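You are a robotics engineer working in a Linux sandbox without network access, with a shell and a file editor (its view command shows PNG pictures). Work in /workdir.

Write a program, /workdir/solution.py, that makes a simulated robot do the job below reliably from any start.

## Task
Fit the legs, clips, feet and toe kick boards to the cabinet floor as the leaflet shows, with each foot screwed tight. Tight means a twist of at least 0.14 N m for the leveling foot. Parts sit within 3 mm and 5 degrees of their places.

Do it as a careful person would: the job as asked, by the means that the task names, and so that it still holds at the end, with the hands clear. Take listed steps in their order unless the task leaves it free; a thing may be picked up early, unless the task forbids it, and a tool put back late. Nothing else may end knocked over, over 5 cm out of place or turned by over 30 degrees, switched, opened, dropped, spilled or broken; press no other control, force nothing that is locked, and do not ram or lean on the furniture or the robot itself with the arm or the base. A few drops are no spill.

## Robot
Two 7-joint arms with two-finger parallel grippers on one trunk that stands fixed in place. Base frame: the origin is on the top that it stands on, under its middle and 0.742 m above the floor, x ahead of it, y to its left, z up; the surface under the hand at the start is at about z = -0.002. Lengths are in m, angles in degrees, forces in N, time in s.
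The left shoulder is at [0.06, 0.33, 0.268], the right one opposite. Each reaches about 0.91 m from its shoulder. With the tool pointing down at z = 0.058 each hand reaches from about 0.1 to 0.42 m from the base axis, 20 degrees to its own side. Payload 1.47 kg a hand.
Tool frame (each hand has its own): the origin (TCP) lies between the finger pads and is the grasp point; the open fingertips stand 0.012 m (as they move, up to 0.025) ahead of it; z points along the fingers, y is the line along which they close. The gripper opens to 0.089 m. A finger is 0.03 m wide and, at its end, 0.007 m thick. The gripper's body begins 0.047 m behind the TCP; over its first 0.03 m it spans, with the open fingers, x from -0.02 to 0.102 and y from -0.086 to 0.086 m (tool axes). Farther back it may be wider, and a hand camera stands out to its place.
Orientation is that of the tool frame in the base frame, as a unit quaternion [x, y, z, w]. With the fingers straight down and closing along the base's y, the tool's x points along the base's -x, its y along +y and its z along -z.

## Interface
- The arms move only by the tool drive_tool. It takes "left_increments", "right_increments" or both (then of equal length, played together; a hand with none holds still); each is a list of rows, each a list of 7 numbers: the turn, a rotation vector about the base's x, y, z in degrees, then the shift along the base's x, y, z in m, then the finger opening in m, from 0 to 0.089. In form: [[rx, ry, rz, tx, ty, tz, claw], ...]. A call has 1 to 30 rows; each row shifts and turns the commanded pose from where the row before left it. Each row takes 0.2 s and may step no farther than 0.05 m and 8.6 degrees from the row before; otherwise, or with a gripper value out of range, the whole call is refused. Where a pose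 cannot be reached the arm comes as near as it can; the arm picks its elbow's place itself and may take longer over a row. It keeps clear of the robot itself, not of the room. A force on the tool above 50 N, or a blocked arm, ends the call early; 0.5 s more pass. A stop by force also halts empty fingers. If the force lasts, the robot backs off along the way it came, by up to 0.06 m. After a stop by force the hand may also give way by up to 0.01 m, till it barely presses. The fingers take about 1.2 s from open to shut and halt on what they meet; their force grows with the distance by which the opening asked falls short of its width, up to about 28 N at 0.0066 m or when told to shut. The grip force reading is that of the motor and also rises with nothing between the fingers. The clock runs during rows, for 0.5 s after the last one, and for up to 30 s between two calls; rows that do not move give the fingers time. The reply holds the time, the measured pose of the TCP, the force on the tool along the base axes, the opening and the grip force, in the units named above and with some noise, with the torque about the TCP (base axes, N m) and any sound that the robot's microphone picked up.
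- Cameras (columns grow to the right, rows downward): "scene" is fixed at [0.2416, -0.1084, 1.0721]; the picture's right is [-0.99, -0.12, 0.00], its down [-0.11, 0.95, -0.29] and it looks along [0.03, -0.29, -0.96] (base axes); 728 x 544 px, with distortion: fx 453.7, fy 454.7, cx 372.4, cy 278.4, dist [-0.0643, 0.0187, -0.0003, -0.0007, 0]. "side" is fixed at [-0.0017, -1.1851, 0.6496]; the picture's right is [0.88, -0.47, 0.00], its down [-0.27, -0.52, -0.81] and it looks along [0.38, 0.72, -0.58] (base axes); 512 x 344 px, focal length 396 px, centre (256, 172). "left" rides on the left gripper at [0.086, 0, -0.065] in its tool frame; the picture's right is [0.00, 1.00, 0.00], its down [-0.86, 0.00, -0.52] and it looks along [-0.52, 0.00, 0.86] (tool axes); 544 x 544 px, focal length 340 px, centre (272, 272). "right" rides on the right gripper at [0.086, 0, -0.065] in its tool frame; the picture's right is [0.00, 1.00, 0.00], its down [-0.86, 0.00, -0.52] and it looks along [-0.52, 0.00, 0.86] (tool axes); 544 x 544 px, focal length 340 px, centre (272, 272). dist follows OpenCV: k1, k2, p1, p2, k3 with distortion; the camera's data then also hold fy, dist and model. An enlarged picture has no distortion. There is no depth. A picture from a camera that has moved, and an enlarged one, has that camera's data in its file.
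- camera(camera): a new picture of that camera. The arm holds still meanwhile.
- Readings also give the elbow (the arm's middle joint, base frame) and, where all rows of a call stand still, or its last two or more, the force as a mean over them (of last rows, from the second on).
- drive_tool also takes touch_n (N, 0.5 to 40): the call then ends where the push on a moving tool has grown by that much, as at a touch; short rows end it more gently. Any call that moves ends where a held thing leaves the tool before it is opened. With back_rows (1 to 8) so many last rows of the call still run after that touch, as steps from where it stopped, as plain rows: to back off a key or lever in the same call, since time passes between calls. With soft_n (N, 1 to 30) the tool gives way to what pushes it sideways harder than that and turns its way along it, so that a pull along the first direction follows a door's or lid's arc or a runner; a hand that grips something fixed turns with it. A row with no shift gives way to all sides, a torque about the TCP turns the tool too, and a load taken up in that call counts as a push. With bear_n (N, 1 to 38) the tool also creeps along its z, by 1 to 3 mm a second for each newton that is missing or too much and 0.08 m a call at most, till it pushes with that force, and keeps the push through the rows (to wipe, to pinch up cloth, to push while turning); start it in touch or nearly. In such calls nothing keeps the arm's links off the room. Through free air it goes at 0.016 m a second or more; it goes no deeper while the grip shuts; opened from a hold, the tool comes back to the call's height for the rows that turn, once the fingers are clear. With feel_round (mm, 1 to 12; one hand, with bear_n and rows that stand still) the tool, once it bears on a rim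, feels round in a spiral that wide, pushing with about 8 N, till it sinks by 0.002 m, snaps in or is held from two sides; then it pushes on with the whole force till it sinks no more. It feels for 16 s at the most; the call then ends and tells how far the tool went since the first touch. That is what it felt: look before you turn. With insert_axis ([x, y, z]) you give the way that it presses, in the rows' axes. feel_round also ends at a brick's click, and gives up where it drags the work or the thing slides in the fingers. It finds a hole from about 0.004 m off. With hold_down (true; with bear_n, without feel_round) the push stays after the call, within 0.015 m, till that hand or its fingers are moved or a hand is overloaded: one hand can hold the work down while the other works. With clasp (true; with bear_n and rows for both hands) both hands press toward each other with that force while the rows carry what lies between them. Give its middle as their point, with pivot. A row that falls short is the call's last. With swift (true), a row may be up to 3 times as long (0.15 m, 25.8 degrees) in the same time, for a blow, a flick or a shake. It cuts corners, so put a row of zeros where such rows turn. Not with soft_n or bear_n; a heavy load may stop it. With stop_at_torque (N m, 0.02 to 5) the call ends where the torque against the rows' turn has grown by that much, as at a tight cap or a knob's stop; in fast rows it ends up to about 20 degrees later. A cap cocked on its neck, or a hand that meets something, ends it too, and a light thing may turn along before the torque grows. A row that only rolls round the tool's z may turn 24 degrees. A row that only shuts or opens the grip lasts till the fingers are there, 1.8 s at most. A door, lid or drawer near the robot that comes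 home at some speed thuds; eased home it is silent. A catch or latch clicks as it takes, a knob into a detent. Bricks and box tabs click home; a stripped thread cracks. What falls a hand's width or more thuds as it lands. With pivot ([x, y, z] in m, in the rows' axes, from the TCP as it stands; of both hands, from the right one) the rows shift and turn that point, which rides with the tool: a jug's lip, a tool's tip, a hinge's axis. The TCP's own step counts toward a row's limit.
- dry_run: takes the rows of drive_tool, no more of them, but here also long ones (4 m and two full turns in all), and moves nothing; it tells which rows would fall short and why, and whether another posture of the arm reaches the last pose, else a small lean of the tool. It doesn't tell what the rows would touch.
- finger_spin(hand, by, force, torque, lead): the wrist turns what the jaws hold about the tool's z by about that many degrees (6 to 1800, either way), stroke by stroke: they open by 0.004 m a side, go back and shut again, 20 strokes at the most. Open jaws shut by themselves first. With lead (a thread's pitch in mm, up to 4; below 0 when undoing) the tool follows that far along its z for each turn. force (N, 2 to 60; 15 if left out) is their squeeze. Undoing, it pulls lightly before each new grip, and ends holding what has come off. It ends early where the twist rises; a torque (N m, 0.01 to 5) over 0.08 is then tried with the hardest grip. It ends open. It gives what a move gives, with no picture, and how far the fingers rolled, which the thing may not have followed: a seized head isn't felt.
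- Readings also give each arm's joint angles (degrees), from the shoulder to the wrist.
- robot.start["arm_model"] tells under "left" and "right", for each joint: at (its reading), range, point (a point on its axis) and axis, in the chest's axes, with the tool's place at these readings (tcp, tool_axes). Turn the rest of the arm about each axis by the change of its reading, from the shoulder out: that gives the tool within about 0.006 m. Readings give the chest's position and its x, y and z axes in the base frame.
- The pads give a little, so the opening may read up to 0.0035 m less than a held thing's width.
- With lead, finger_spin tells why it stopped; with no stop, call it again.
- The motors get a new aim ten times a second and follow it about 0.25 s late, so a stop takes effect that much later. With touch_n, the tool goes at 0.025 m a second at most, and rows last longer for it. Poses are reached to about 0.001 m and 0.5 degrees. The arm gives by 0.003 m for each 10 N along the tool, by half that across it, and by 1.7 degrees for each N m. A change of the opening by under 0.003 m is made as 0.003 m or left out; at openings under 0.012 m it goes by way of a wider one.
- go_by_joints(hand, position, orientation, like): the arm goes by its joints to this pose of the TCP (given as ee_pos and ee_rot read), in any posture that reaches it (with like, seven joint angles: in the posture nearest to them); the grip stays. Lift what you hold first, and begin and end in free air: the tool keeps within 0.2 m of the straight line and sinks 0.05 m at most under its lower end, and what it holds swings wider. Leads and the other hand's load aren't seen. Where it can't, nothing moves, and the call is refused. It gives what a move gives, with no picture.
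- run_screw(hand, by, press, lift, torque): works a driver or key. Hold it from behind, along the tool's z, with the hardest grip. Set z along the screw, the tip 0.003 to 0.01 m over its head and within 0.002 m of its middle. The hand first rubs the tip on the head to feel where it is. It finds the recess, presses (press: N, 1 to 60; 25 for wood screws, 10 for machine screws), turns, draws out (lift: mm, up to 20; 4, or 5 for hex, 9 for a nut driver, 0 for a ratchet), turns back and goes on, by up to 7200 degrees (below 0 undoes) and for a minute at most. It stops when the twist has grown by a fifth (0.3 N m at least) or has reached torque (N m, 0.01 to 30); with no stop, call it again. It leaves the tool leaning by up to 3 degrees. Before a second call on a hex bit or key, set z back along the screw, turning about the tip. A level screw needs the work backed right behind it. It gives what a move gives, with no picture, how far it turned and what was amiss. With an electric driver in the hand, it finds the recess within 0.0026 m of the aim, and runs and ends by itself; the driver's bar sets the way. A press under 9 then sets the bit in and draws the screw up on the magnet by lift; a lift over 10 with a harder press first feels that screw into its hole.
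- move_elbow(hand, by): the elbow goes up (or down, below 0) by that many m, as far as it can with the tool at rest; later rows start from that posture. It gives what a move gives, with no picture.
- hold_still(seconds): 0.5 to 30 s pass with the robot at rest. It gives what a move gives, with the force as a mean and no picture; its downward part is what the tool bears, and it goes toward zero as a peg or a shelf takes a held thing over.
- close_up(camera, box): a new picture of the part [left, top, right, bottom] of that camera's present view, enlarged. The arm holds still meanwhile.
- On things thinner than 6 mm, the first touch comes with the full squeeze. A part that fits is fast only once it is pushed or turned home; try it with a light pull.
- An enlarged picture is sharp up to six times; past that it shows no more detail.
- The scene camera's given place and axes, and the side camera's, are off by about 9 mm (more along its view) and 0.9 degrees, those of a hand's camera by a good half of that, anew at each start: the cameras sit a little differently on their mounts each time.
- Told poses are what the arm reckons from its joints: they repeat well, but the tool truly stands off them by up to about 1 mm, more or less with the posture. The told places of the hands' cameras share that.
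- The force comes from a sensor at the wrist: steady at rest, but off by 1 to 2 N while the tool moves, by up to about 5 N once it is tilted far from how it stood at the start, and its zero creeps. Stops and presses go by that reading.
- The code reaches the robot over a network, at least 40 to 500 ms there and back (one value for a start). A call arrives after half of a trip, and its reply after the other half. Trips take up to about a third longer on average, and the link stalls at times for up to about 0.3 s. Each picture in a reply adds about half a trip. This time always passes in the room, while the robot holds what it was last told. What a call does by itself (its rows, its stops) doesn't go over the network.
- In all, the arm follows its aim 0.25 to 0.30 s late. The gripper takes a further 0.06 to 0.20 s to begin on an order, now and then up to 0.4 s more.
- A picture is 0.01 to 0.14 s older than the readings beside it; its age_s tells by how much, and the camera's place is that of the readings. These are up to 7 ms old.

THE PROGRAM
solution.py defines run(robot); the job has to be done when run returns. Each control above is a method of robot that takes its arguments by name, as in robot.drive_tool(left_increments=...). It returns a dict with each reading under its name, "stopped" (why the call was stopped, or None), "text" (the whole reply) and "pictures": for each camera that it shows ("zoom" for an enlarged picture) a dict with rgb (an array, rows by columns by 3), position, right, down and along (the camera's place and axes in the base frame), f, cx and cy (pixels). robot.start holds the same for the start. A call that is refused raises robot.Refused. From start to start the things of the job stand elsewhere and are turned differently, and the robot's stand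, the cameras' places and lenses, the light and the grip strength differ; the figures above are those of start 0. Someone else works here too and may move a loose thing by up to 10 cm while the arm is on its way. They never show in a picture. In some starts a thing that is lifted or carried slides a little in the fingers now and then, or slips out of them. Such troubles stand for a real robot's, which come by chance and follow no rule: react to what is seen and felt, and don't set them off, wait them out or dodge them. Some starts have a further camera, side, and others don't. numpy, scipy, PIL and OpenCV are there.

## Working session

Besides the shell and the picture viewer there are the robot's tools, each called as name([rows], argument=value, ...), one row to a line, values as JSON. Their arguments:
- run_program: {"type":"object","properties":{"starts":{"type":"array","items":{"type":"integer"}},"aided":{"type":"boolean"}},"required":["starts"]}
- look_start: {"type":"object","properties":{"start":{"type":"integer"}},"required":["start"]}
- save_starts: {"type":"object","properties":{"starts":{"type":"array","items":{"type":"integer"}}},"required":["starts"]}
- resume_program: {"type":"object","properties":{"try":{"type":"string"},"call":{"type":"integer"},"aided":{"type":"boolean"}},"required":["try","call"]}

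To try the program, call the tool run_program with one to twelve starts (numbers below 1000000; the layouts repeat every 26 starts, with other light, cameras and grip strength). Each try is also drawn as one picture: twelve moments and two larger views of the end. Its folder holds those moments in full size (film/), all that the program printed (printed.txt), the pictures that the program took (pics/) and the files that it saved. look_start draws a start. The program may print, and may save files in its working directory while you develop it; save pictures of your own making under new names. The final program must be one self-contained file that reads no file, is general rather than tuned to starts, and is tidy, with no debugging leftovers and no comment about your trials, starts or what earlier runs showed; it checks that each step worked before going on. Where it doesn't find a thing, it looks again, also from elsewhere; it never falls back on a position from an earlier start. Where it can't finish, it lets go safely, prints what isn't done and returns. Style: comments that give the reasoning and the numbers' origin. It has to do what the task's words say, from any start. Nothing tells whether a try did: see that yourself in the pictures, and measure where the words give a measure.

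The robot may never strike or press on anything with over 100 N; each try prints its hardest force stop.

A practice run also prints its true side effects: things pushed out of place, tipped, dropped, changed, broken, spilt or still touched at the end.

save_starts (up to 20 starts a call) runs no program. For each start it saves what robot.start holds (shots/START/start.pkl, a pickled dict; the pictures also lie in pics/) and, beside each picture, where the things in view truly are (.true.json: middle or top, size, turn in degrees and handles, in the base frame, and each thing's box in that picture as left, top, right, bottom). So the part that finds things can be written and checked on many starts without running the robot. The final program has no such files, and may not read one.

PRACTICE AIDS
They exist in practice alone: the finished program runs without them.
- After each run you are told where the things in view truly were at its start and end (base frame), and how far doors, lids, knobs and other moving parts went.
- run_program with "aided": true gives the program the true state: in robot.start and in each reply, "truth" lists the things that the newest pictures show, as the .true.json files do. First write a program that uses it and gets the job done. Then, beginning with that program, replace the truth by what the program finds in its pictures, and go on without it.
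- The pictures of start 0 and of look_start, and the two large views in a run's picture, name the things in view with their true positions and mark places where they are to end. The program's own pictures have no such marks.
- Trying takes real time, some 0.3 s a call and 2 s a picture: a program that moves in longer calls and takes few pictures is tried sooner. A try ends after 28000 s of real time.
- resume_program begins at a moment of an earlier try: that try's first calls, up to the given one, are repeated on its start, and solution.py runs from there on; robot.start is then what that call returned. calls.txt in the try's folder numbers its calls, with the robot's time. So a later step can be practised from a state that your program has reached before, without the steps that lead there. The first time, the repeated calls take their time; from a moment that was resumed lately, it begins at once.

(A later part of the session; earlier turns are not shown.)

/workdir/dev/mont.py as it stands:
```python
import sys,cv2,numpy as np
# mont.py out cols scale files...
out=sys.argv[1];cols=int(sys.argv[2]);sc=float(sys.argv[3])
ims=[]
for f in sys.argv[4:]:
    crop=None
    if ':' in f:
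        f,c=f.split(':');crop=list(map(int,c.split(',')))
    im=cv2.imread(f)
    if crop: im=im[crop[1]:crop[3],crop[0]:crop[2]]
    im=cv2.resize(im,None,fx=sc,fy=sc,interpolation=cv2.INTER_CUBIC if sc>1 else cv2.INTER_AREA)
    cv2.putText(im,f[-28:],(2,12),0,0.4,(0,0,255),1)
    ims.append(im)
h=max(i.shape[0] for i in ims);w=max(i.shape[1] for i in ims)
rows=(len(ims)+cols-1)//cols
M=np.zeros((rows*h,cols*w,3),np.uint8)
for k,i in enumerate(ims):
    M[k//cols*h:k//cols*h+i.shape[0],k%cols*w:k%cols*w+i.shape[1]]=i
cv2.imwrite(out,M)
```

```bash
cd /workdir; cat > /tmp/a.py <<'E'
import json,glob,pickle,cv2,numpy as np,sys
for s in map(int,sys.argv[1:]):
    fs=glob.glob(f'shots/{s}/pics/*.true.json')
    if not fs: continue
    seen={}
    for f in fs:
        for t in json.load(open(f))['things']:
            seen[(t['name'],tuple(t['centre']))]=t
    d=pickle.load(open(f'shots/{s}/start.pkl','rb'))
    print('---',s,'L',d['left_ee_pos'],'R',d['right_ee_pos'],list(d['pictures']), d['arm_model']['right']['point'][0],d['chest position'])
    by={}
    for k in sorted(seen):
        t=seen[k]; by.setdefault(t['name'].split()[-1],[]).append('(%d,%d,%d|%d%s)'%(*[1000*c for c in t['centre']],t['yaw'],' T%d'%t['tilt'] if t['tilt'] else ''))
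    print('  ',' '.join(k+':'+''.join(v) for k,v in by.items()))
E
python3 /tmp/a.py $(seq 8 28) 32
```

```text
--- 8 L [0.2958, 0.2926, 0.2159] R [0.2951, -0.2922, 0.2167] ['scene', 'right', 'left', 'side'] [0.06, -0.33, 0.0] [0.0001, 0.0001, 0.2679]
   floor:(358,-407,19|-77) leg:(107,-206,42|-82)(125,-394,42|-139)(170,-95,42|-162)(347,-88,42|130) foot:(150,-624,17|-169)(191,-482,17|-91)(312,-792,17|-161)(502,-680,22|-84) tile:(287,260,4|-81) board:(318,-229,49|-178)(380,-616,49|14) clip:(139,-787,6|6)(235,-881,6|-40)(379,-799,6|0)(456,-830,6|-139)
--- 9 L [0.4645, 0.1742, 0.2934] R [0.4374, -0.1515, 0.248] ['scene', 'right', 'left', 'side'] [0.06, -0.33, 0.0] [-0.0001, -0.0001, 0.2681]
   floor:(327,33,15|-89) leg:(93,-27,38|-45)(133,185,38|-6)(202,351,38|89)(323,476,38|-90) leaflet:(606,-208,128|-85) foot:(127,-103,13|0)(382,-260,18|-89)(447,-196,17|-176 T90)(448,-419,13|-50) board:(329,-164,46|3)(342,257,46|178) clip:(115,-218,3|-63)(202,-398,3|119)(323,-324,3|97)(365,-418,3|90)
--- 10 L [0.3896, -0.039, 0.3185] R [0.0682, -0.7305, 0.2911] ['scene', 'right', 'left', 'side'] [0.06, -0.33, 0.0] [0.0, -0.0, 0.268]
   floor:(286,-208,18|86) leg:(116,-167,41|54)(275,167,41|28)(386,96,41|121)(449,51,41|26) leaflet:(586,-24,131|85) foot:(-1,-528,16|89)(186,-671,16|147)(248,-595,16|8)(398,-498,21|-93) board:(215,3,48|175)(309,-408,48|-11) clip:(97,-438,5|37)(159,-547,5|-89)(319,-664,5|-38)(356,-583,5|93)
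--- 11 L [0.3859, 0.0629, 0.3286] R [0.4216, -0.2649, 0.3095] ['scene', 'right', 'left', 'side'] [0.06, -0.33, 0.0] [0.0001, -0.0002, 0.268]
   floor:(313,-28,18|-81) leg:(73,59,41|-161)(192,234,41|36)(288,409,41|-116)(326,250,41|170) leaflet:(608,-278,131|-84) foot:(153,-183,16|3)(289,-508,16|120)(312,-435,16|9)(373,-362,13|-67 T51) board:(295,148,48|-179)(353,-219,48|5) clip:(131,-498,5|-83)(147,-419,5|-46)(410,-476,5|-64)(454,-391,5|-8)
--- 12 L [0.3873, -0.0567, 0.3403] R [0.0684, -0.7303, 0.346] ['scene', 'right', 'left', 'side'] [0.06, -0.33, 0.0] [-0.0002, 0.0001, 0.2681]
   floor:(342,-355,16|-83) leg:(80,-141,39|-155)(147,-269,39|-149)(231,-43,39|-93)(301,75,39|-73) leaflet:(568,-106,129|96) foot:(139,-814,14|34)(179,-451,14|-44)(264,-768,14|29)(475,-788,14|90) board:(288,-150,46|180)(346,-530,46|9) clip:(115,-593,3|12)(347,-772,3|-12)(407,-718,3|7)(483,-695,3|-10)
--- 13 L [0.3864, -0.0629, 0.2846] R [0.0686, -0.7311, 0.3274] ['scene', 'right', 'left', 'side'] [0.06, -0.33, 0.0] [-0.0001, -0.0, 0.2681]
   stand:(326,-4,4|7) floor:(359,-171,15|-84) leg:(298,96,38|-12)(308,157,38|-43)(411,119,38|-126)(433,60,38|44) foot:(172,-499,10|-5 T51)(263,-450,17|-169 T90)(291,-600,13|16)(493,-665,13|-104) board:(93,142,40|-180)(304,-388,45|8) clip:(100,-568,2|86)(225,-676,2|-22)(398,-569,2|-87)(492,-585,2|15)
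--- 14 L [0.3894, 0.0373, 0.3072] R [0.3877, -0.2523, 0.3084] ['scene', 'right', 'left', 'side'] [0.06, -0.33, 0.0] [0.0001, 0.0, 0.268]
   floor:(352,-35,14|-88) leg:(49,124,37|10)(127,164,37|86)(344,304,37|158)(411,332,37|21) leaflet:(607,-281,127|-85) foot:(131,-153,12|-48)(287,-322,17|-92)(385,-285,9|70 T51)(408,-435,12|-63) board:(274,-218,44|4)(330,140,44|-174) clip:(131,-418,1|-78)(251,-504,1|158)(317,-422,1|81)(441,-516,1|159)
--- 15 L [0.4626, -0.0112, 0.3242] R [0.0684, -0.7304, 0.3018] ['scene', 'right', 'left', 'side'] [0.06, -0.33, 0.0] [0.0001, 0.0, 0.2679]
   floor:(288,-338,18|-8) leg:(70,-164,41|-49)(313,83,41|94)(320,-40,41|83)(374,-72,41|-170) leaflet:(582,-171,131|86) foot:(10,-529,16|-167)(256,-822,16|48)(336,-643,21|-90)(408,-643,21|-90) board:(233,-503,44|173)(243,-46,44|84) clip:(58,-781,6|-107)(116,-702,6|-34)(370,-841,6|-22)(395,-753,6|2)
--- 16 L [0.445, 0.1265, 0.2493] R [0.4063, -0.3039, 0.2909] ['scene', 'right', 'left', 'side'] [0.06, -0.33, 0.0] [0.0001, 0.0, 0.268]
   floor:(298,-1,10|-93) leg:(126,250,33|102)(270,265,33|-164)(279,410,33|17)(373,295,33|25) leaflet:(579,199,124|86) foot:(81,-227,8|115)(330,-283,13|-96)(388,-458,8|-8)(402,-290,13|-96) board:(94,44,36|-93)(331,184,41|-178) clip:(93,-423,-2|-84)(231,-440,-2|159)(240,-346,-2|91)(351,-373,-2|34)
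--- 17 L [0.4557, -0.081, 0.2883] R [0.0687, -0.7305, 0.3273] ['scene', 'right', 'left', 'side'] [0.06, -0.33, 0.0] [-0.0001, 0.0, 0.2677]
   floor:(297,-338,17|-5) leg:(198,-160,40|-104)(216,-46,40|12)(318,-27,40|-140)(415,-63,40|-74) leaflet:(559,-106,130|93) foot:(57,-462,15|-170)(74,-657,15|-131)(159,-726,15|16)(439,-653,12|74 T51) board:(294,96,42|-26)(318,-538,47|-4) clip:(276,-780,4|81)(294,-703,4|174)(368,-716,4|7)(446,-765,4|-12)
--- 18 L [0.3628, 0.1469, 0.3291] R [0.3978, -0.2368, 0.2946] ['scene', 'right', 'left', 'side'] [0.06, -0.33, 0.0] [-0.0, -0.0001, 0.268]
   floor:(302,2,13|-83) leg:(172,347,36|-51)(210,294,36|81)(310,321,36|92)(414,275,36|96) holder:(378,-310,6|-81) foot:(139,-105,11|-114)(197,-326,11|-16)(425,-264,8|-2 T51)(463,-388,11|-36) board:(278,194,43|-172)(363,-181,43|11) clip:(147,-439,0|-111)(274,-447,0|17)(337,-395,0|5)(398,-476,0|159)
--- 19 L [0.4622, -0.0248, 0.3116] R [0.068, -0.73, 0.2583] ['scene', 'right', 'left', 'side'] [0.06, -0.33, 0.0] [0.0001, -0.0003, 0.2681]
   floor:(249,-262,18|-96) leg:(93,-222,41|129)(95,-165,41|-27)(253,40,41|-25)(272,131,41|-39) leaflet:(524,-73,131|84) foot:(4,-650,16|-135)(15,-554,16|-174)(243,-636,16|85)(337,-564,21|-91) board:(42,-462,43|169)(394,45,43|-96) clip:(102,-672,5|19)(180,-644,5|-2)(190,-727,5|-98)(317,-657,5|99)
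--- 20 L [0.5286, 0.0343, 0.267] R [0.4126, -0.3445, 0.3179] ['scene', 'right', 'left', 'side'] [0.06, -0.33, 0.0] [0.0003, -0.0001, 0.2682]
   floor:(330,-58,15|-91) leg:(124,198,38|84)(165,135,38|-150)(288,372,38|174)(410,327,38|92) leaflet:(562,151,129|89) foot:(18,-222,13|19)(231,-526,13|122)(337,-294,18|2 T90)(346,-416,13|158) board:(255,-239,46|-7)(300,196,46|175) clip:(87,-76,3|-99)(147,-451,3|-128)(244,-433,3|16)(399,-501,3|20)
--- 21 L [0.3897, -0.038, 0.3153] R [0.0681, -0.7304, 0.267] ['scene', 'right', 'left', 'side'] [0.06, -0.33, 0.0] [0.0001, 0.0001, 0.2679]
   floor:(277,-322,11|-7) leg:(42,-224,34|176)(97,-82,34|-97)(277,-89,34|-31)(346,-72,34|34) leaflet:(564,-169,124|88) foot:(46,-497,9|-153)(99,-577,9|-53)(212,-617,6|-119 T51)(385,-622,6|-7 T51) board:(236,59,36|32)(296,-527,41|-6) clip:(97,-796,-2|-23)(189,-776,-2|-14)(305,-798,-2|27)(386,-758,-2|-4)
--- 22 L [0.3855, -0.0681, 0.3095] R [0.0687, -0.7305, 0.3265] ['scene', 'right', 'left', 'side'] [0.06, -0.33, 0.0] [-0.0001, -0.0001, 0.2681]
   stand:(320,95,7|7) floor:(274,-116,18|-165) leg:(72,-83,41|82)(254,224,41|-99)(322,210,41|116)(454,18,41|-40) foot:(184,-405,16|168)(286,-585,16|24)(476,-492,16|-34)(476,-372,21|-80) board:(321,88,48|-173)(368,-291,48|0) clip:(113,-468,5|-147)(260,-498,5|22)(353,-490,5|43)(371,-591,5|-67)
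--- 23 L [0.3862, -0.0648, 0.3083] R [0.0685, -0.7304, 0.3324] ['scene', 'right', 'left', 'side'] [0.06, -0.33, 0.0] [-0.0002, 0.0001, 0.2679]
   floor:(302,-267,17|-97) leg:(128,-152,40|-114)(139,-55,40|38)(255,11,40|178)(340,-5,40|41) leaflet:(567,-89,130|84) foot:(17,-584,15|110)(101,-530,20|-97 T90)(278,-730,15|95)(361,-624,19|174 T90) board:(217,-464,48|-6)(313,-82,48|166) clip:(52,-677,5|59)(147,-617,5|75)(246,-630,5|59)(346,-714,5|-7)
--- 24 L [0.4623, -0.0219, 0.2767] R [0.0676, -0.7299, 0.3485] ['scene', 'right', 'left', 'side'] [0.06, -0.33, 0.0] [-0.0001, 0.0001, 0.2682]
   floor:(292,-318,17|94) leg:(156,-14,40|-166)(224,26,40|-141)(328,9,40|169)(361,106,40|68) leaflet:(571,-130,130|84) foot:(9,-504,15|2)(230,-771,15|-57)(236,-601,20|-103)(325,-570,12|-153 T51) board:(282,-496,48|-6)(290,-115,48|170) clip:(-3,-688,5|152)(94,-564,5|3)(268,-689,5|-22)(354,-780,5|60)
--- 25 L [0.4629, -0.0012, 0.2833] R [0.0688, -0.7308, 0.3118] ['scene', 'right', 'left', 'side'] [0.06, -0.33, 0.0] [0.0001, 0.0, 0.2678]
   floor:(301,-181,16|-101) leg:(87,170,39|-65)(93,-64,39|132)(339,128,39|32)(422,-9,39|129) leaflet:(561,-3,129|85) foot:(35,-132,14|19)(270,-597,14|132)(292,-509,19|-92)(364,-512,19|-92) board:(247,-428,41|-5)(284,241,41|-3) clip:(15,-475,3|-169)(64,-603,3|89)(159,-633,3|-9)(357,-643,3|30)
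--- 26 L [0.3898, -0.0346, 0.3073] R [0.0678, -0.73, 0.3165] ['scene', 'right', 'left', 'side'] [0.06, -0.33, 0.0] [0.0001, 0.0, 0.2682]
   floor:(320,-337,18|-90) leg:(86,-201,41|29)(156,-91,41|37)(297,17,41|16)(314,-70,41|-90) leaflet:(588,-132,131|91) foot:(104,-663,16|11)(197,-609,20|-153 T6)(233,-709,16|-85)(366,-720,16|-25) board:(328,-154,49|-176)(339,-530,49|3) clip:(144,-527,6|143)(259,-791,6|-30)(363,-825,6|-104)(454,-785,6|-35)
--- 27 L [0.46, -0.0534, 0.215] R [0.069, -0.7309, 0.3252] ['scene', 'right', 'left', 'side'] [0.06, -0.33, 0.0] [-0.0001, 0.0001, 0.2681]
   floor:(274,-309,13|-3) leg:(54,-211,36|177)(102,11,36|-59)(302,4,36|-173)(465,-252,36|105) leaflet:(583,-62,126|96) foot:(195,-501,11|165)(355,-658,11|85)(451,-744,11|77)(505,-607,8|-108 T51) board:(272,-137,43|-172)(373,-493,43|14) clip:(189,-767,0|-50)(198,-651,0|11)(263,-684,0|4)(493,-669,0|-75)
--- 28 L [0.463, -0.0019, 0.2461] R [0.4289, -0.476, 0.2944] ['scene', 'right', 'left', 'side'] [0.06, -0.33, 0.0] [0.0001, 0.0001, 0.2681]
   floor:(369,-144,16|-88) leg:(87,58,39|39)(155,224,39|-50)(351,222,39|-164)(438,213,39|113) leaflet:(584,102,129|95) foot:(187,-109,14|-137)(214,-550,14|-36)(412,-367,18|5 T90)(494,-410,19|-84) board:(333,90,47|170)(371,-312,47|5) clip:(195,-341,4|5)(357,-544,4|-15)(449,-585,4|111)(500,-494,4|11)
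--- 32 L [0.4628, -0.0129, 0.3281] R [0.0681, -0.7302, 0.2163] ['scene', 'right', 'left', 'side'] [0.06, -0.33, 0.0] [0.0002, -0.0001, 0.2679]
   floor:(373,-313,19|-85) leg:(87,-238,42|-145)(96,-132,42|118)(145,-60,42|-62)(279,89,42|-28) leaflet:(588,-116,132|95) foot:(147,-447,17|-112)(160,-717,17|25)(456,-709,17|97)(491,-627,22|-85) board:(339,-150,50|-173)(380,-555,50|-3) clip:(133,-522,7|-101)(221,-796,7|-30)(316,-742,7|140)(435,-787,7|68)
```

```bash
cd /workdir; python3 dev/mont.py v/a.jpg 3 0.8 shots/{10,11,12,13,14,15,16,17,18}/pics/000_scene.png; python3 dev/mont.py v/b.jpg 3 0.8 shots/{19,20,21,22,23,24,25,32,26}/pics/000_scene.png
```

```text
(no output)
```

View /workdir/v/a.jpg

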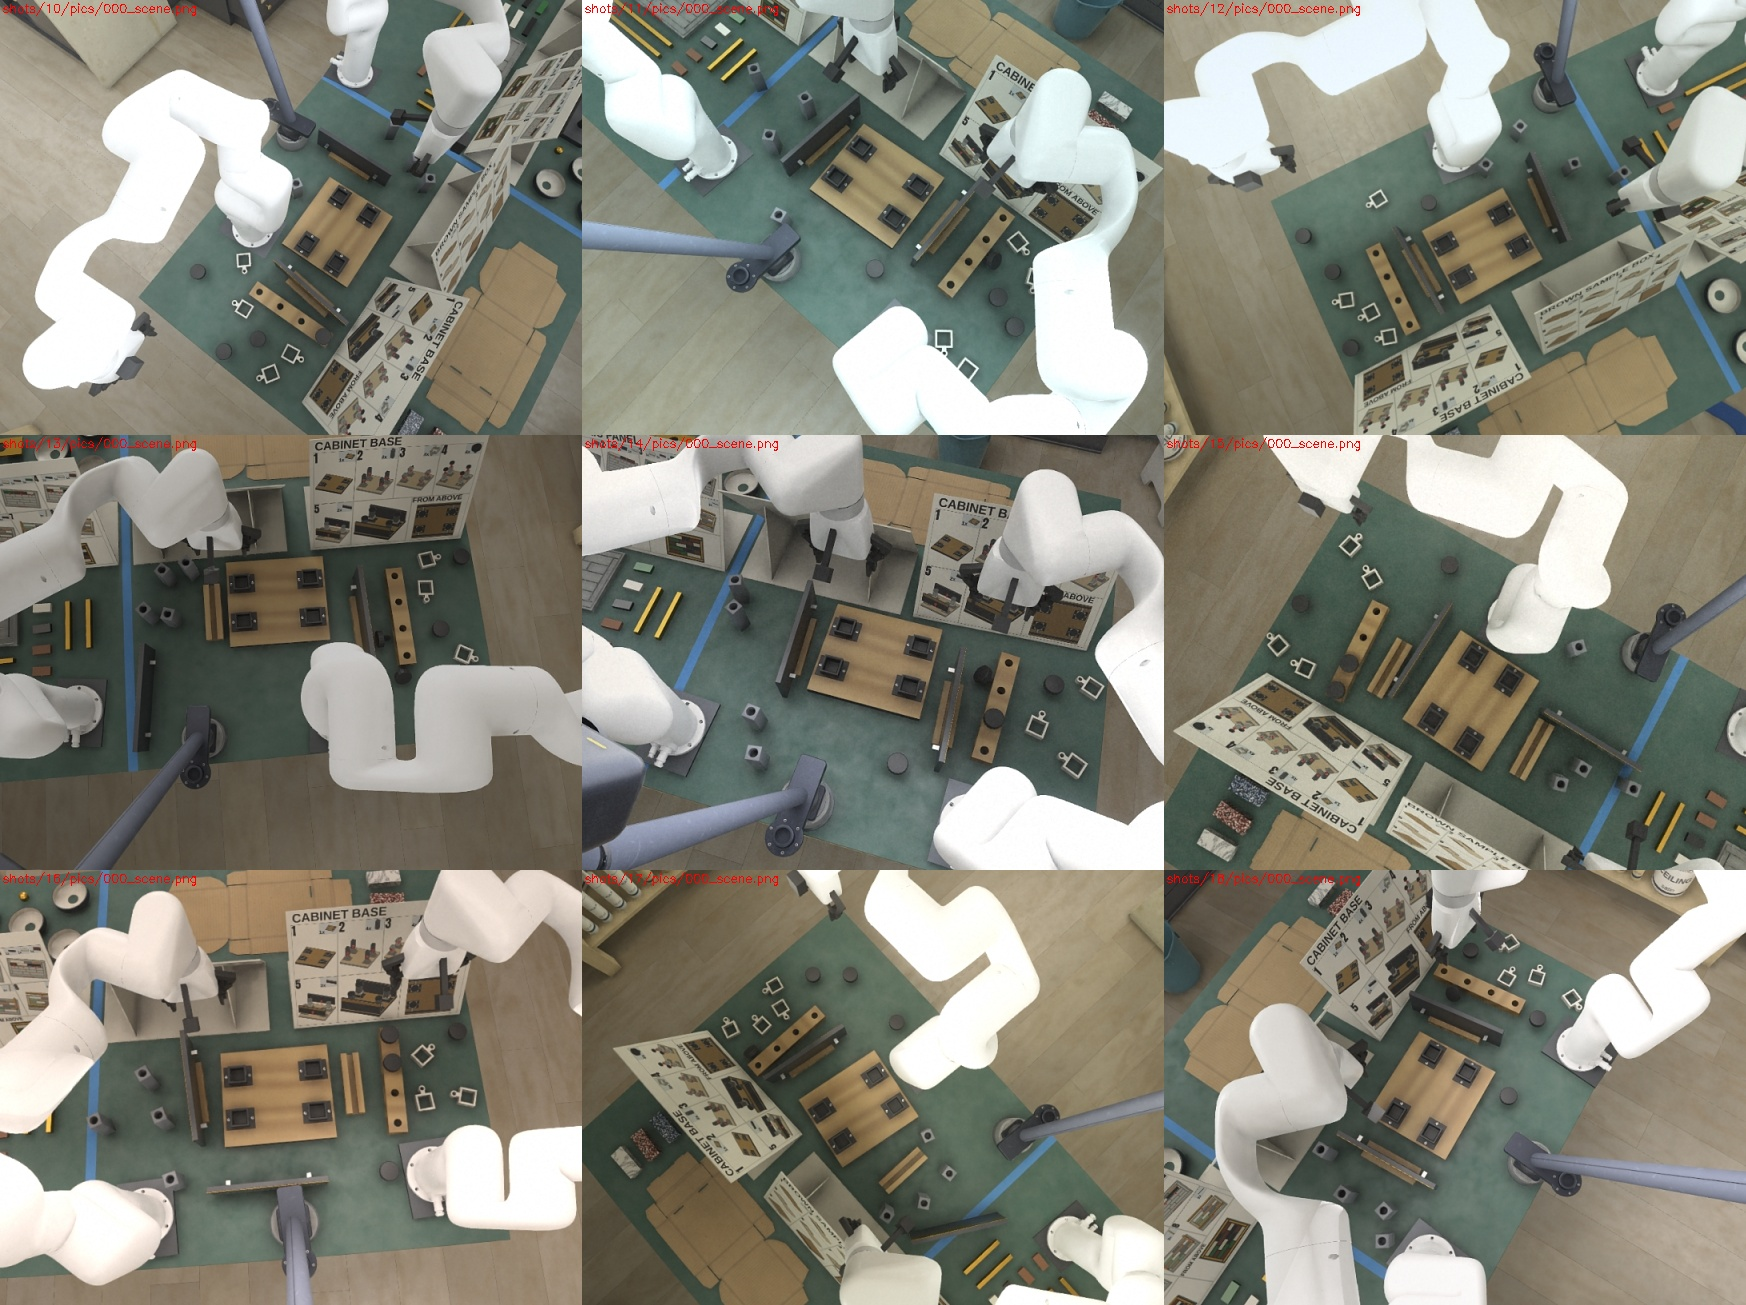

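View /workdir/v/b.jpg

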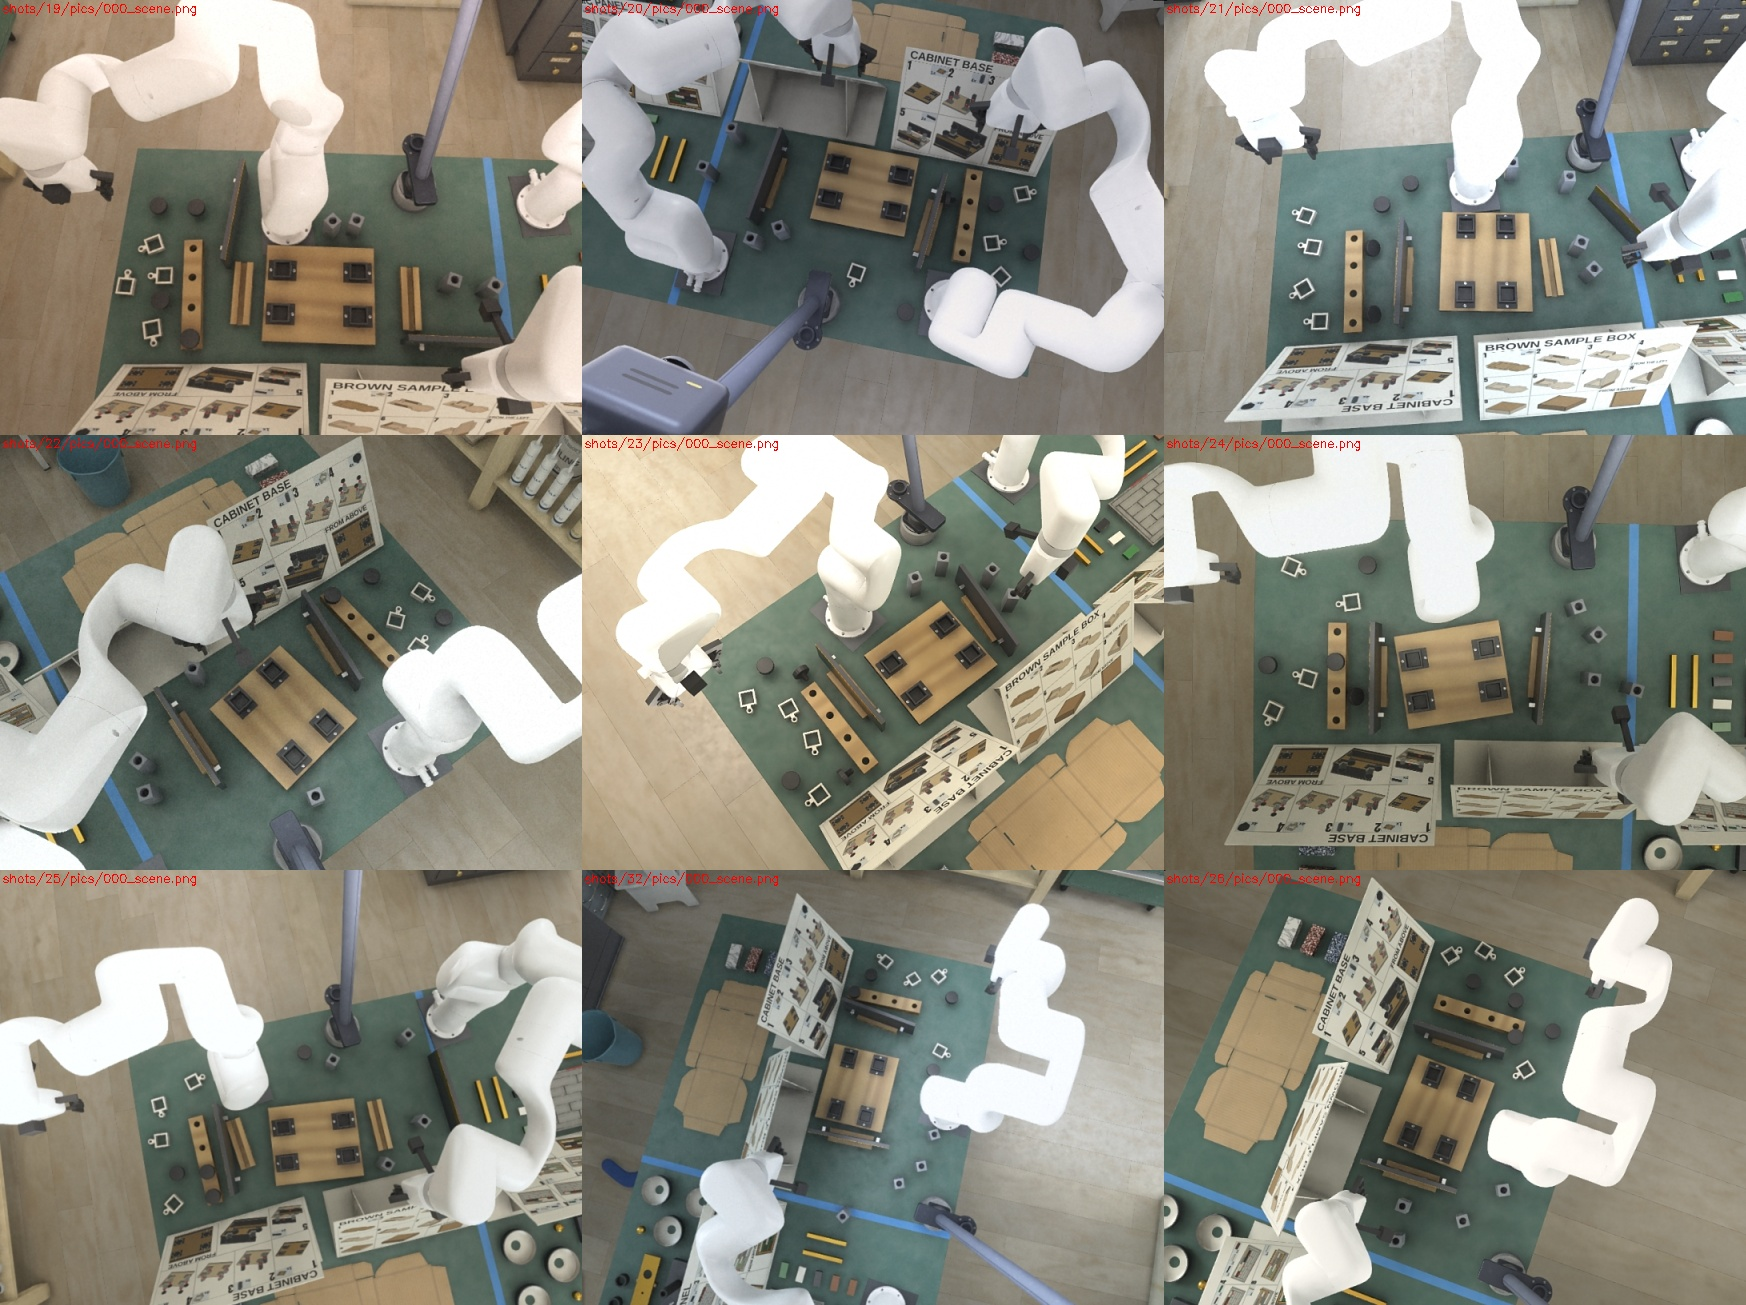

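```bash
cd /workdir; cat > solution.py <<'E'
import numpy as np, os, sys, time
from scipy.spatial.transform import Rotation as Rot
def run(robot):
    print(os.getcwd(), os.listdir('.'), os.path.exists('/workdir/dev'), sys.version, os.cpu_count())
    print([a for a in dir(robot) if not a.startswith('_')])
    st={'r':robot.start}
    def move(h,p,R=None,w=0.089):
        r=st['r']; p0=np.array(r[h+'_ee_pos']); R0=Rot.from_quat(r[h+'_ee_rot'])
        d=np.array(p)-p0; rv=(R*R0.inv()).as_rotvec(degrees=True) if R is not None else np.zeros(3)
        n=int(max(1,np.ceil(np.linalg.norm(d)/0.04),np.ceil(np.linalg.norm(rv)/8)))
        r=robot.drive_tool(**{h+'_increments':[list(rv/n)+list(d/n)+[w]]*n})
        st['r']=r; print(r['text'], list(r['pictures'])); return r
    down=Rot.from_quat([0,1,0,0])
    move('right',[0.42,-0.6,0.30],Rot.from_euler('y',-25,degrees=True)*down)
    r=robot.camera(camera='right'); print(r['text'])
    for y in (40,190):
        for x in (20,145,270,395):
            r=robot.close_up(camera='right',box=[x,y,x+149,y+149])
    print(r['text'], {k:(v if k!='rgb' else v.shape) for k,v in r['pictures']['zoom'].items()})
    print(r.get('truth'))
    r=robot.close_up(camera='right',box=[0,0,544,544])
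    print(r['text'], {k:(v if k!='rgb' else v.shape) for k,v in r['pictures']['zoom'].items()})
    r=robot.close_up(camera='scene',box=[200,100,500,300])
    print(r['text'], {k:(v if k!='rgb' else v.shape) for k,v in r['pictures']['zoom'].items()})
    r=robot.dry_run(right_increments=[[0,0,0,-0.3,0.2,-0.2,0.05]])
    print(r)
E
```

```text
(no output)
```

run_program(starts=[0], aided=true)

```text
start 0: the program ran to its end; ended at 4 s after 13 calls; force stops 0; side effects: none; picture: runs/003_start0/film.png
truly, at the start (base frame, m): cabinet floor middle [0.32, -0.337, 0.018], turned -90.0 degrees; cabinet leg middle [0.086, -0.201, 0.041], turned 29.0 degrees; toe kick clip middle [0.363, -0.825, 0.005], turned -104.0 degrees; cabinet leg middle [0.314, -0.07, 0.041], turned -90.0 degrees; toe kick clip middle [0.144, -0.527, 0.005], turned 143.0 degrees; cabinet leg middle [0.297, 0.017, 0.041], turned 16.0 degrees; toe kick clip middle [0.259, -0.791, 0.005], turned -30.0 degrees; cabinet leg middle [0.156, -0.091, 0.041], turned 37.0 degrees; toe kick clip middle [0.454, -0.785, 0.005], turned -35.0 degrees; toe kick board middle [0.328, -0.154, 0.048], turned -176.0 degrees; toe kick board middle [0.339, -0.53, 0.048], turned 3.0 degrees; leveling foot middle [0.197, -0.609, 0.02], turned -153.0 degrees; leveling foot middle [0.105, -0.663, 0.016], turned 11.0 degrees; leveling foot middle [0.233, -0.709, 0.016], turned -85.0 degrees; leveling foot middle [0.366, -0.72, 0.016], turned -25.0 degrees; leaflet middle [0.588, -0.132, 0.131], turned 91.0 degrees
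truly, at the end (base frame, m): cabinet floor middle [0.32, -0.337, 0.018], turned -90.0 degrees; cabinet leg middle [0.086, -0.201, 0.041], turned 29.0 degrees; toe kick clip middle [0.363, -0.825, 0.005], turned -104.0 degrees; cabinet leg middle [0.314, -0.07, 0.041], turned -90.0 degrees; toe kick clip middle [0.144, -0.527, 0.005], turned 143.0 degrees; cabinet leg middle [0.297, 0.017, 0.041], turned 16.0 degrees; toe kick clip middle [0.259, -0.791, 0.005], turned -30.0 degrees; cabinet leg middle [0.156, -0.091, 0.041], turned 37.0 degrees; toe kick clip middle [0.454, -0.785, 0.005], turned -35.0 degrees; toe kick board middle [0.328, -0.154, 0.048], turned -176.0 degrees; toe kick board middle [0.339, -0.53, 0.048], turned 3.0 degrees; leveling foot middle [0.197, -0.609, 0.02], turned -153.0 degrees; leveling foot middle [0.105, -0.663, 0.016], turned 11.0 degrees; leveling foot middle [0.233, -0.709, 0.016], turned -85.0 degrees; leveling foot middle [0.366, -0.72, 0.016], turned -25.0 degrees; leaflet middle [0.588, -0.132, 0.131], turned 91.0 degrees
: 'row 1 (row 1: joint 2, 4 at its end (1 is at the shoulder); short by 0.116 m and 0.0 degrees; no clear posture reaches the last pose from here)', 'truth': [{'name': 'cabinet floor', 'centre': [0.32, -0.337, 0.018], 'size': [0.26, 0.23, 0.039], 'yaw': -90.0, 'tilt': 0, 'foot_top_z': [-0.002, 0.037]}, {'name': 'cabinet leg', 'centre': [0.086, -0.201, 0.041], 'size': [0.03, 0.03, 0.085], 'yaw': 29.0, 'tilt': 0, 'foot_top_z': [-0.002, 0.083]}, {'name': 'toe kick clip', 'centre': [0.363, -0.825, 0.005], 'size': [0.04, 0.061, 0.014], 'yaw': -104.0, 'tilt': 0, 'foot_top_z': [-0.002, 0.012]}, {'name': 'cabinet leg', 'centre': [0.314, -0.07, 0.041], 'size': [0.03, 0.03, 0.085], 'yaw': -90.0, 'tilt': 0, 'foot_top_z':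 [-0.002, 0.083]}, {'name': 'toe kick clip', 'centre': [0.144, -0.527, 0.005], 'size': [0.04, 0.061, 0.014], 'yaw': 143.0, 'tilt': 0, 'foot_top_z': [-0.002, 0.012]}, {'name': 'cabinet leg', 'centre': [0.297, 0.017, 0.041], 'size': [0.03, 0.03, 0.085], 'yaw': 16.0, 'tilt': 0, 'foot_top_z': [-0.002, 0.083]}, {'name': 'toe kick clip', 'centre': [0.259, -0.791, 0.005], 'size': [0.04, 0.061, 0.014], 'yaw': -30.0, 'tilt': 0, 'foot_top_z': [-0.002, 0.012]}, {'name': 'cabinet leg', 'centre': [0.156, -0.091, 0.041], 'size': [0.03, 0.03, 0.085], 'yaw': 37.0, 'tilt': 0, 'foot_top_z': [-0.002, 0.083]}, {'name': 'toe kick clip', 'centre': [0.454, -0.785, 0.005], 'size': [0.04, 0.061, 0.014], 'yaw': -35.0, 'tilt': 0, 'foot_top_z': [-0.002, 0.012]}, {'name': 'toe kick board', 'centre': [0.328, -0.154, 0.048], 'size': [0.26, 0.027, 0.09], 'yaw': -176.0, 'tilt': 0, 'foot_top_z': [0.003, 0.093]}, {'name': 'toe kick board', 'centre': [0.339, -0.53, 0.048], 'size': [0.26, 0.027, 0.09], 'yaw': 3.0, 'tilt': 0, 'foot_top_z': [0.003, 0.093]}, {'name': 'leveling foot', 'centre': [0.197, -0.609, 0.02], 'size': [0.044, 0.044, 0.035], 'yaw': -153.0, 'tilt': 6, 'foot_top_z': [-0.001, 0.04]}, {'name': 'leveling foot', 'centre': [0.105, -0.663, 0.016], 'size': [0.044, 0.044, 0.035], 'yaw': 11.0, 'tilt': 0, 'foot_top_z': [-0.002, 0.033]}, {'name': 'leveling foot', 'centre': [0.233, -0.709, 0.016], 'size': [0.044, 0.044, 0.035], 'yaw': -85.0, 'tilt': 0, 'foot_top_z': [-0.002, 0.033]}, {'name': 'leveling foot', 'centre': [0.366, -0.72, 0.016], 'size': [0.044, 0.044, 0.035], 'yaw': -25.0, 'tilt': 0, 'foot_top_z': [-0.002, 0.033]}, {'name': 'leaflet', 'centre': [0.588, -0.132, 0.131], 'size': [0.42, 0.193, 0.265], 'yaw': 91.0, 'tilt': 0, 'foot_top_z': [-0.002, 0.263]}], 'pictures': {}}
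```

```bash
cd /workdir; ls runs; ls -R runs/003_start0 | head -80; cut -c1-600 runs/003_start0/printed.txt; cat runs/003_start0/calls.txt | cut -c1-200
```

```text
003_start0
runs/003_start0:
calls.txt
film
film.png
pics
printed.txt
solution.py

runs/003_start0/film:
00_0s.png
01_0s.png
02_0s.png
03_0s.png
04_0s.png
05_0s.png
06_4s.png
07_4s.png
08_4s.png
09_4s.png
10_4s.png
11_4s.png

runs/003_start0/pics:
000_left.json
000_left.png
000_right.json
000_right.png
000_scene.json
000_scene.png
000_side.json
000_side.png
002_right.json
002_right.png
003_zoom.json
003_zoom.png
004_zoom.json
004_zoom.png
005_zoom.json
005_zoom.png
006_zoom.json
006_zoom.png
007_zoom.json
007_zoom.png
008_zoom.json
008_zoom.png
009_zoom.json
009_zoom.png
010_zoom.json
010_zoom.png
011_zoom.json
011_zoom.png
012_zoom.json
012_zoom.png
/workdir/runs/003_start0 ['.link', 'solution.py', 'printed.txt', 'pics'] True 3.13.15 (main, Aug  5 2026, 12:25:43) [GCC 15.3.0] 2
['Refused', 'start']
time_s: 2.9
left_ee_pos: [0.454, -0.0873, 0.2945]
left_ee_rot: [0.001, 1.0, 0.001, 0.001]
left_force: [0.0, -0.1, -0.1]
left_torque: [0.01, 0.01, 0.0]
left_gripper_width: 0.0888
left_gripper_force: 0.1
left_joint angles: [39.2, 19.6, 9.5, 81.0, -3.4, 79.7, -131.3]
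left_elbow: [0.1691, 0.2299, 0.5272]
right_ee_pos: [0.4195, -0.6001, 0.2997]
right_ee_rot: [0.0, 0.976, 0.0, 0.216]
right_force: [0.0, 0.2, 0.0]
right_torque: [-0.02, 0.01, -0.01]
right_gripper_width: 0.0888
right_gripper_force: 0.1
right_joint angles: [-67.9, -20.5, 21.0, 130.4, 31.3, 55.0, 117.8]
right_elbow: [0.0561, -0.27, 0.5601]
right joints allow a turn about the tool's z of: [60.0, -360.0]
chest position: [-0.0, -0.0, 0.2682]
chest axes: [[1.0, 0.0001, 0.0], [-0.0001, 1.0, 0.0], [0.0, 0.0, 1.0]] []
taken
3.65 times; it has an f, cx and cy of its own {'position': array([ 0.3134, -0.5999,  0.321 ]), 'right': array([-0.0012,  1.    , -0.0025]), 'down': array([0.5579, 0.0028, 0.8299]), 'along': array([ 8.299e-01, -5.000e-04, -5.579e-01]), 'f': 1241.3, 'cx': -449.1, 'cy': 299.4, 'age_s': 0.108, 'rgb': (544, 544, 3)}
[{'name': 'cabinet floor', 'centre': [0.32, -0.337, 0.018], 'size': [0.26, 0.23, 0.039], 'yaw': -90.0, 'tilt': 0, 'foot_top_z': [-0.002, 0.037]}, {'name': 'cabinet leg', 'centre': [0.086, -0.201, 0.041], 'size': [0.03, 0.03, 0.085], 'yaw': 29.0, 'tilt': 0, 'foot_top_z': [-0.002, 0.083]}, {'name': 'toe kick clip', 'centre': [0.363, -0.825, 0.005], 'size': [0.04, 0.061, 0.014], 'yaw': -104.0, 'tilt': 0, 'foot_top_z': [-0.002, 0.012]}, {'name': 'cabinet leg', 'centre': [0.314, -0.07, 0.041], 'size': [0.03, 0.03, 0.085], 'yaw': -90.0, 'tilt': 0, 'foot_top_z': [-0.002, 0.083]}, {'name': 'toe kick c
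1.00 times; it has an f, cx and cy of its own {'position': array([ 0.3134, -0.6   ,  0.3211]), 'right': array([-0.0012,  1.    , -0.0027]), 'down': array([0.5579, 0.0029, 0.8299]), 'along': array([ 8.299e-01, -5.000e-04, -5.579e-01]), 'f': 340.0, 'cx': 272.0, 'cy': 272.0, 'age_s': 0.119, 'rgb': (544, 544, 3)}
2.39 times; it has an f, cx and cy of its own {'position': array([ 0.2416, -0.1084,  1.0721]), 'right': array([-0.9932, -0.1164,  0.    ]), 'down': array([-0.1114,  0.9508, -0.2889]), 'along': array([ 0.0336, -0.287 , -0.9573]), 'f': 1083.3, 'cx': 418.5, 'cy': 461.6, 'age_s': 0.104, 'rgb': (543, 728, 3)}
{'stopped': None, 'text': 'right hand would fall short: row 1 (row 1: joint 2, 4 at its end (1 is at the shoulder); short by 0.116 m and 0.0 degrees; no clear posture reaches the last pose from here)', 'right hand would fall short': 'row 1 (row 1: joint 2, 4 at its end (1 is at the shoulder); short by 0.116 m and 0.0 degrees; no clear posture reaches the last pose from here)', 'truth': [{'name': 'cabinet floor', 'centre': [0.32, -0.337, 0.018], 'size': [0.26, 0.23, 0.039], 'yaw': -90.0, 'tilt': 0, 'foot_top_z': [-0.002, 0.037]}, {'name': 'cabinet leg', 'centre': [0.086, -0.201, 0.041], 'size':
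1 2.9 s drive_tool
2 2.9 s camera
3 3.0 s close_up
4 3.1 s close_up
5 3.1 s close_up
6 3.2 s close_up
7 3.3 s close_up
8 3.4 s close_up
9 3.5 s close_up
10 3.5 s close_up
11 3.8 s close_up
12 3.9 s close_up
13 4.0 s dry_run
```

View /workdir/runs/003_start0/film.png

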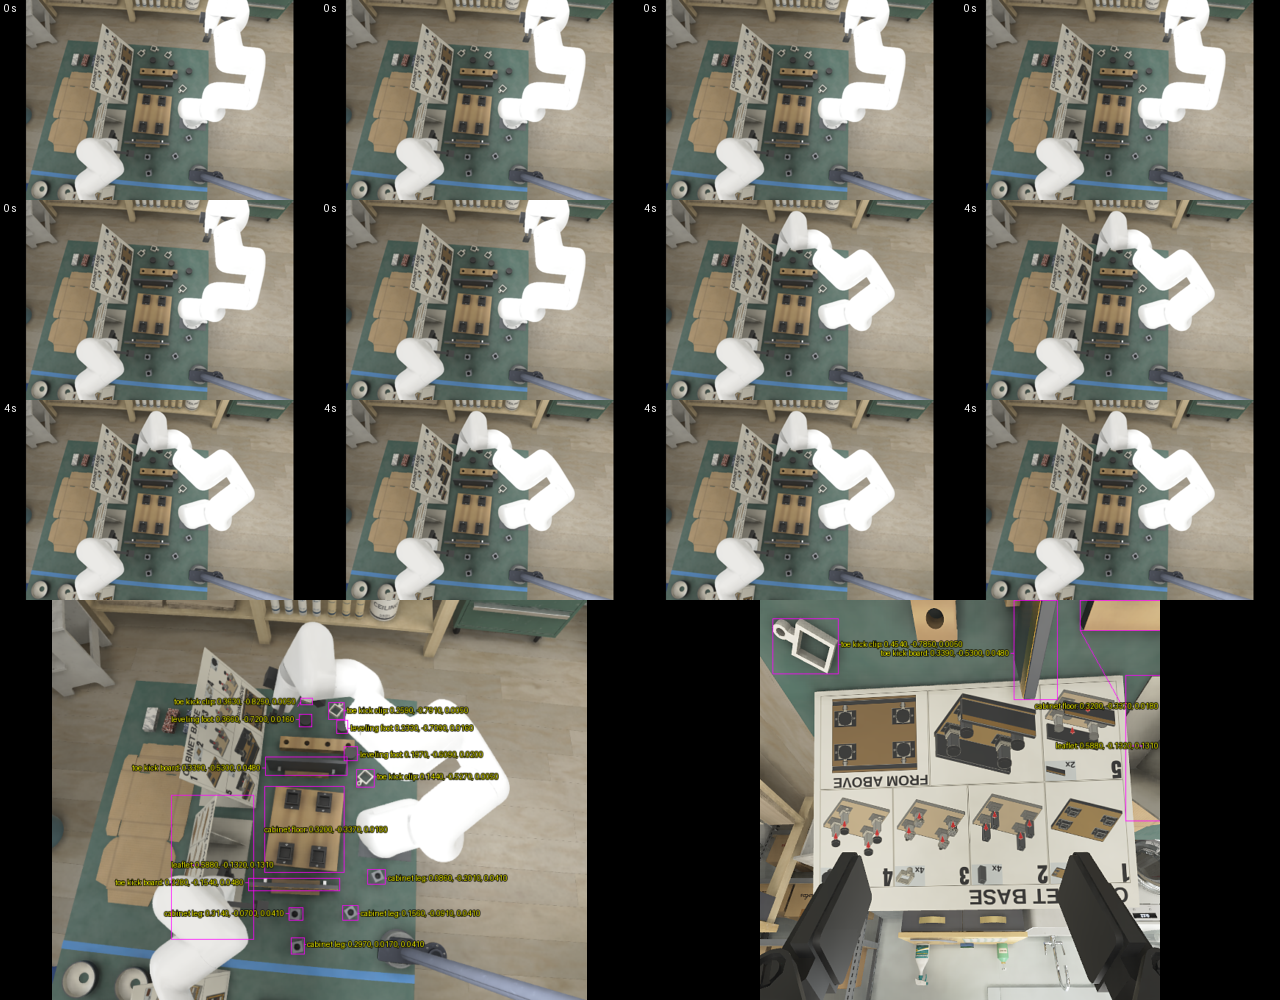

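```bash
cd /workdir; python3 - <<'E'
import cv2,numpy as np
im=[cv2.imread(f'runs/003_start0/pics/{i:03d}_zoom.png') for i in range(3,11)]
M=np.vstack([np.hstack(im[:4]),np.hstack(im[4:])])[::-1,::-1]
cv2.imwrite('v/a.png',M[:880,:1950])
E
```

```text
(no output)
```

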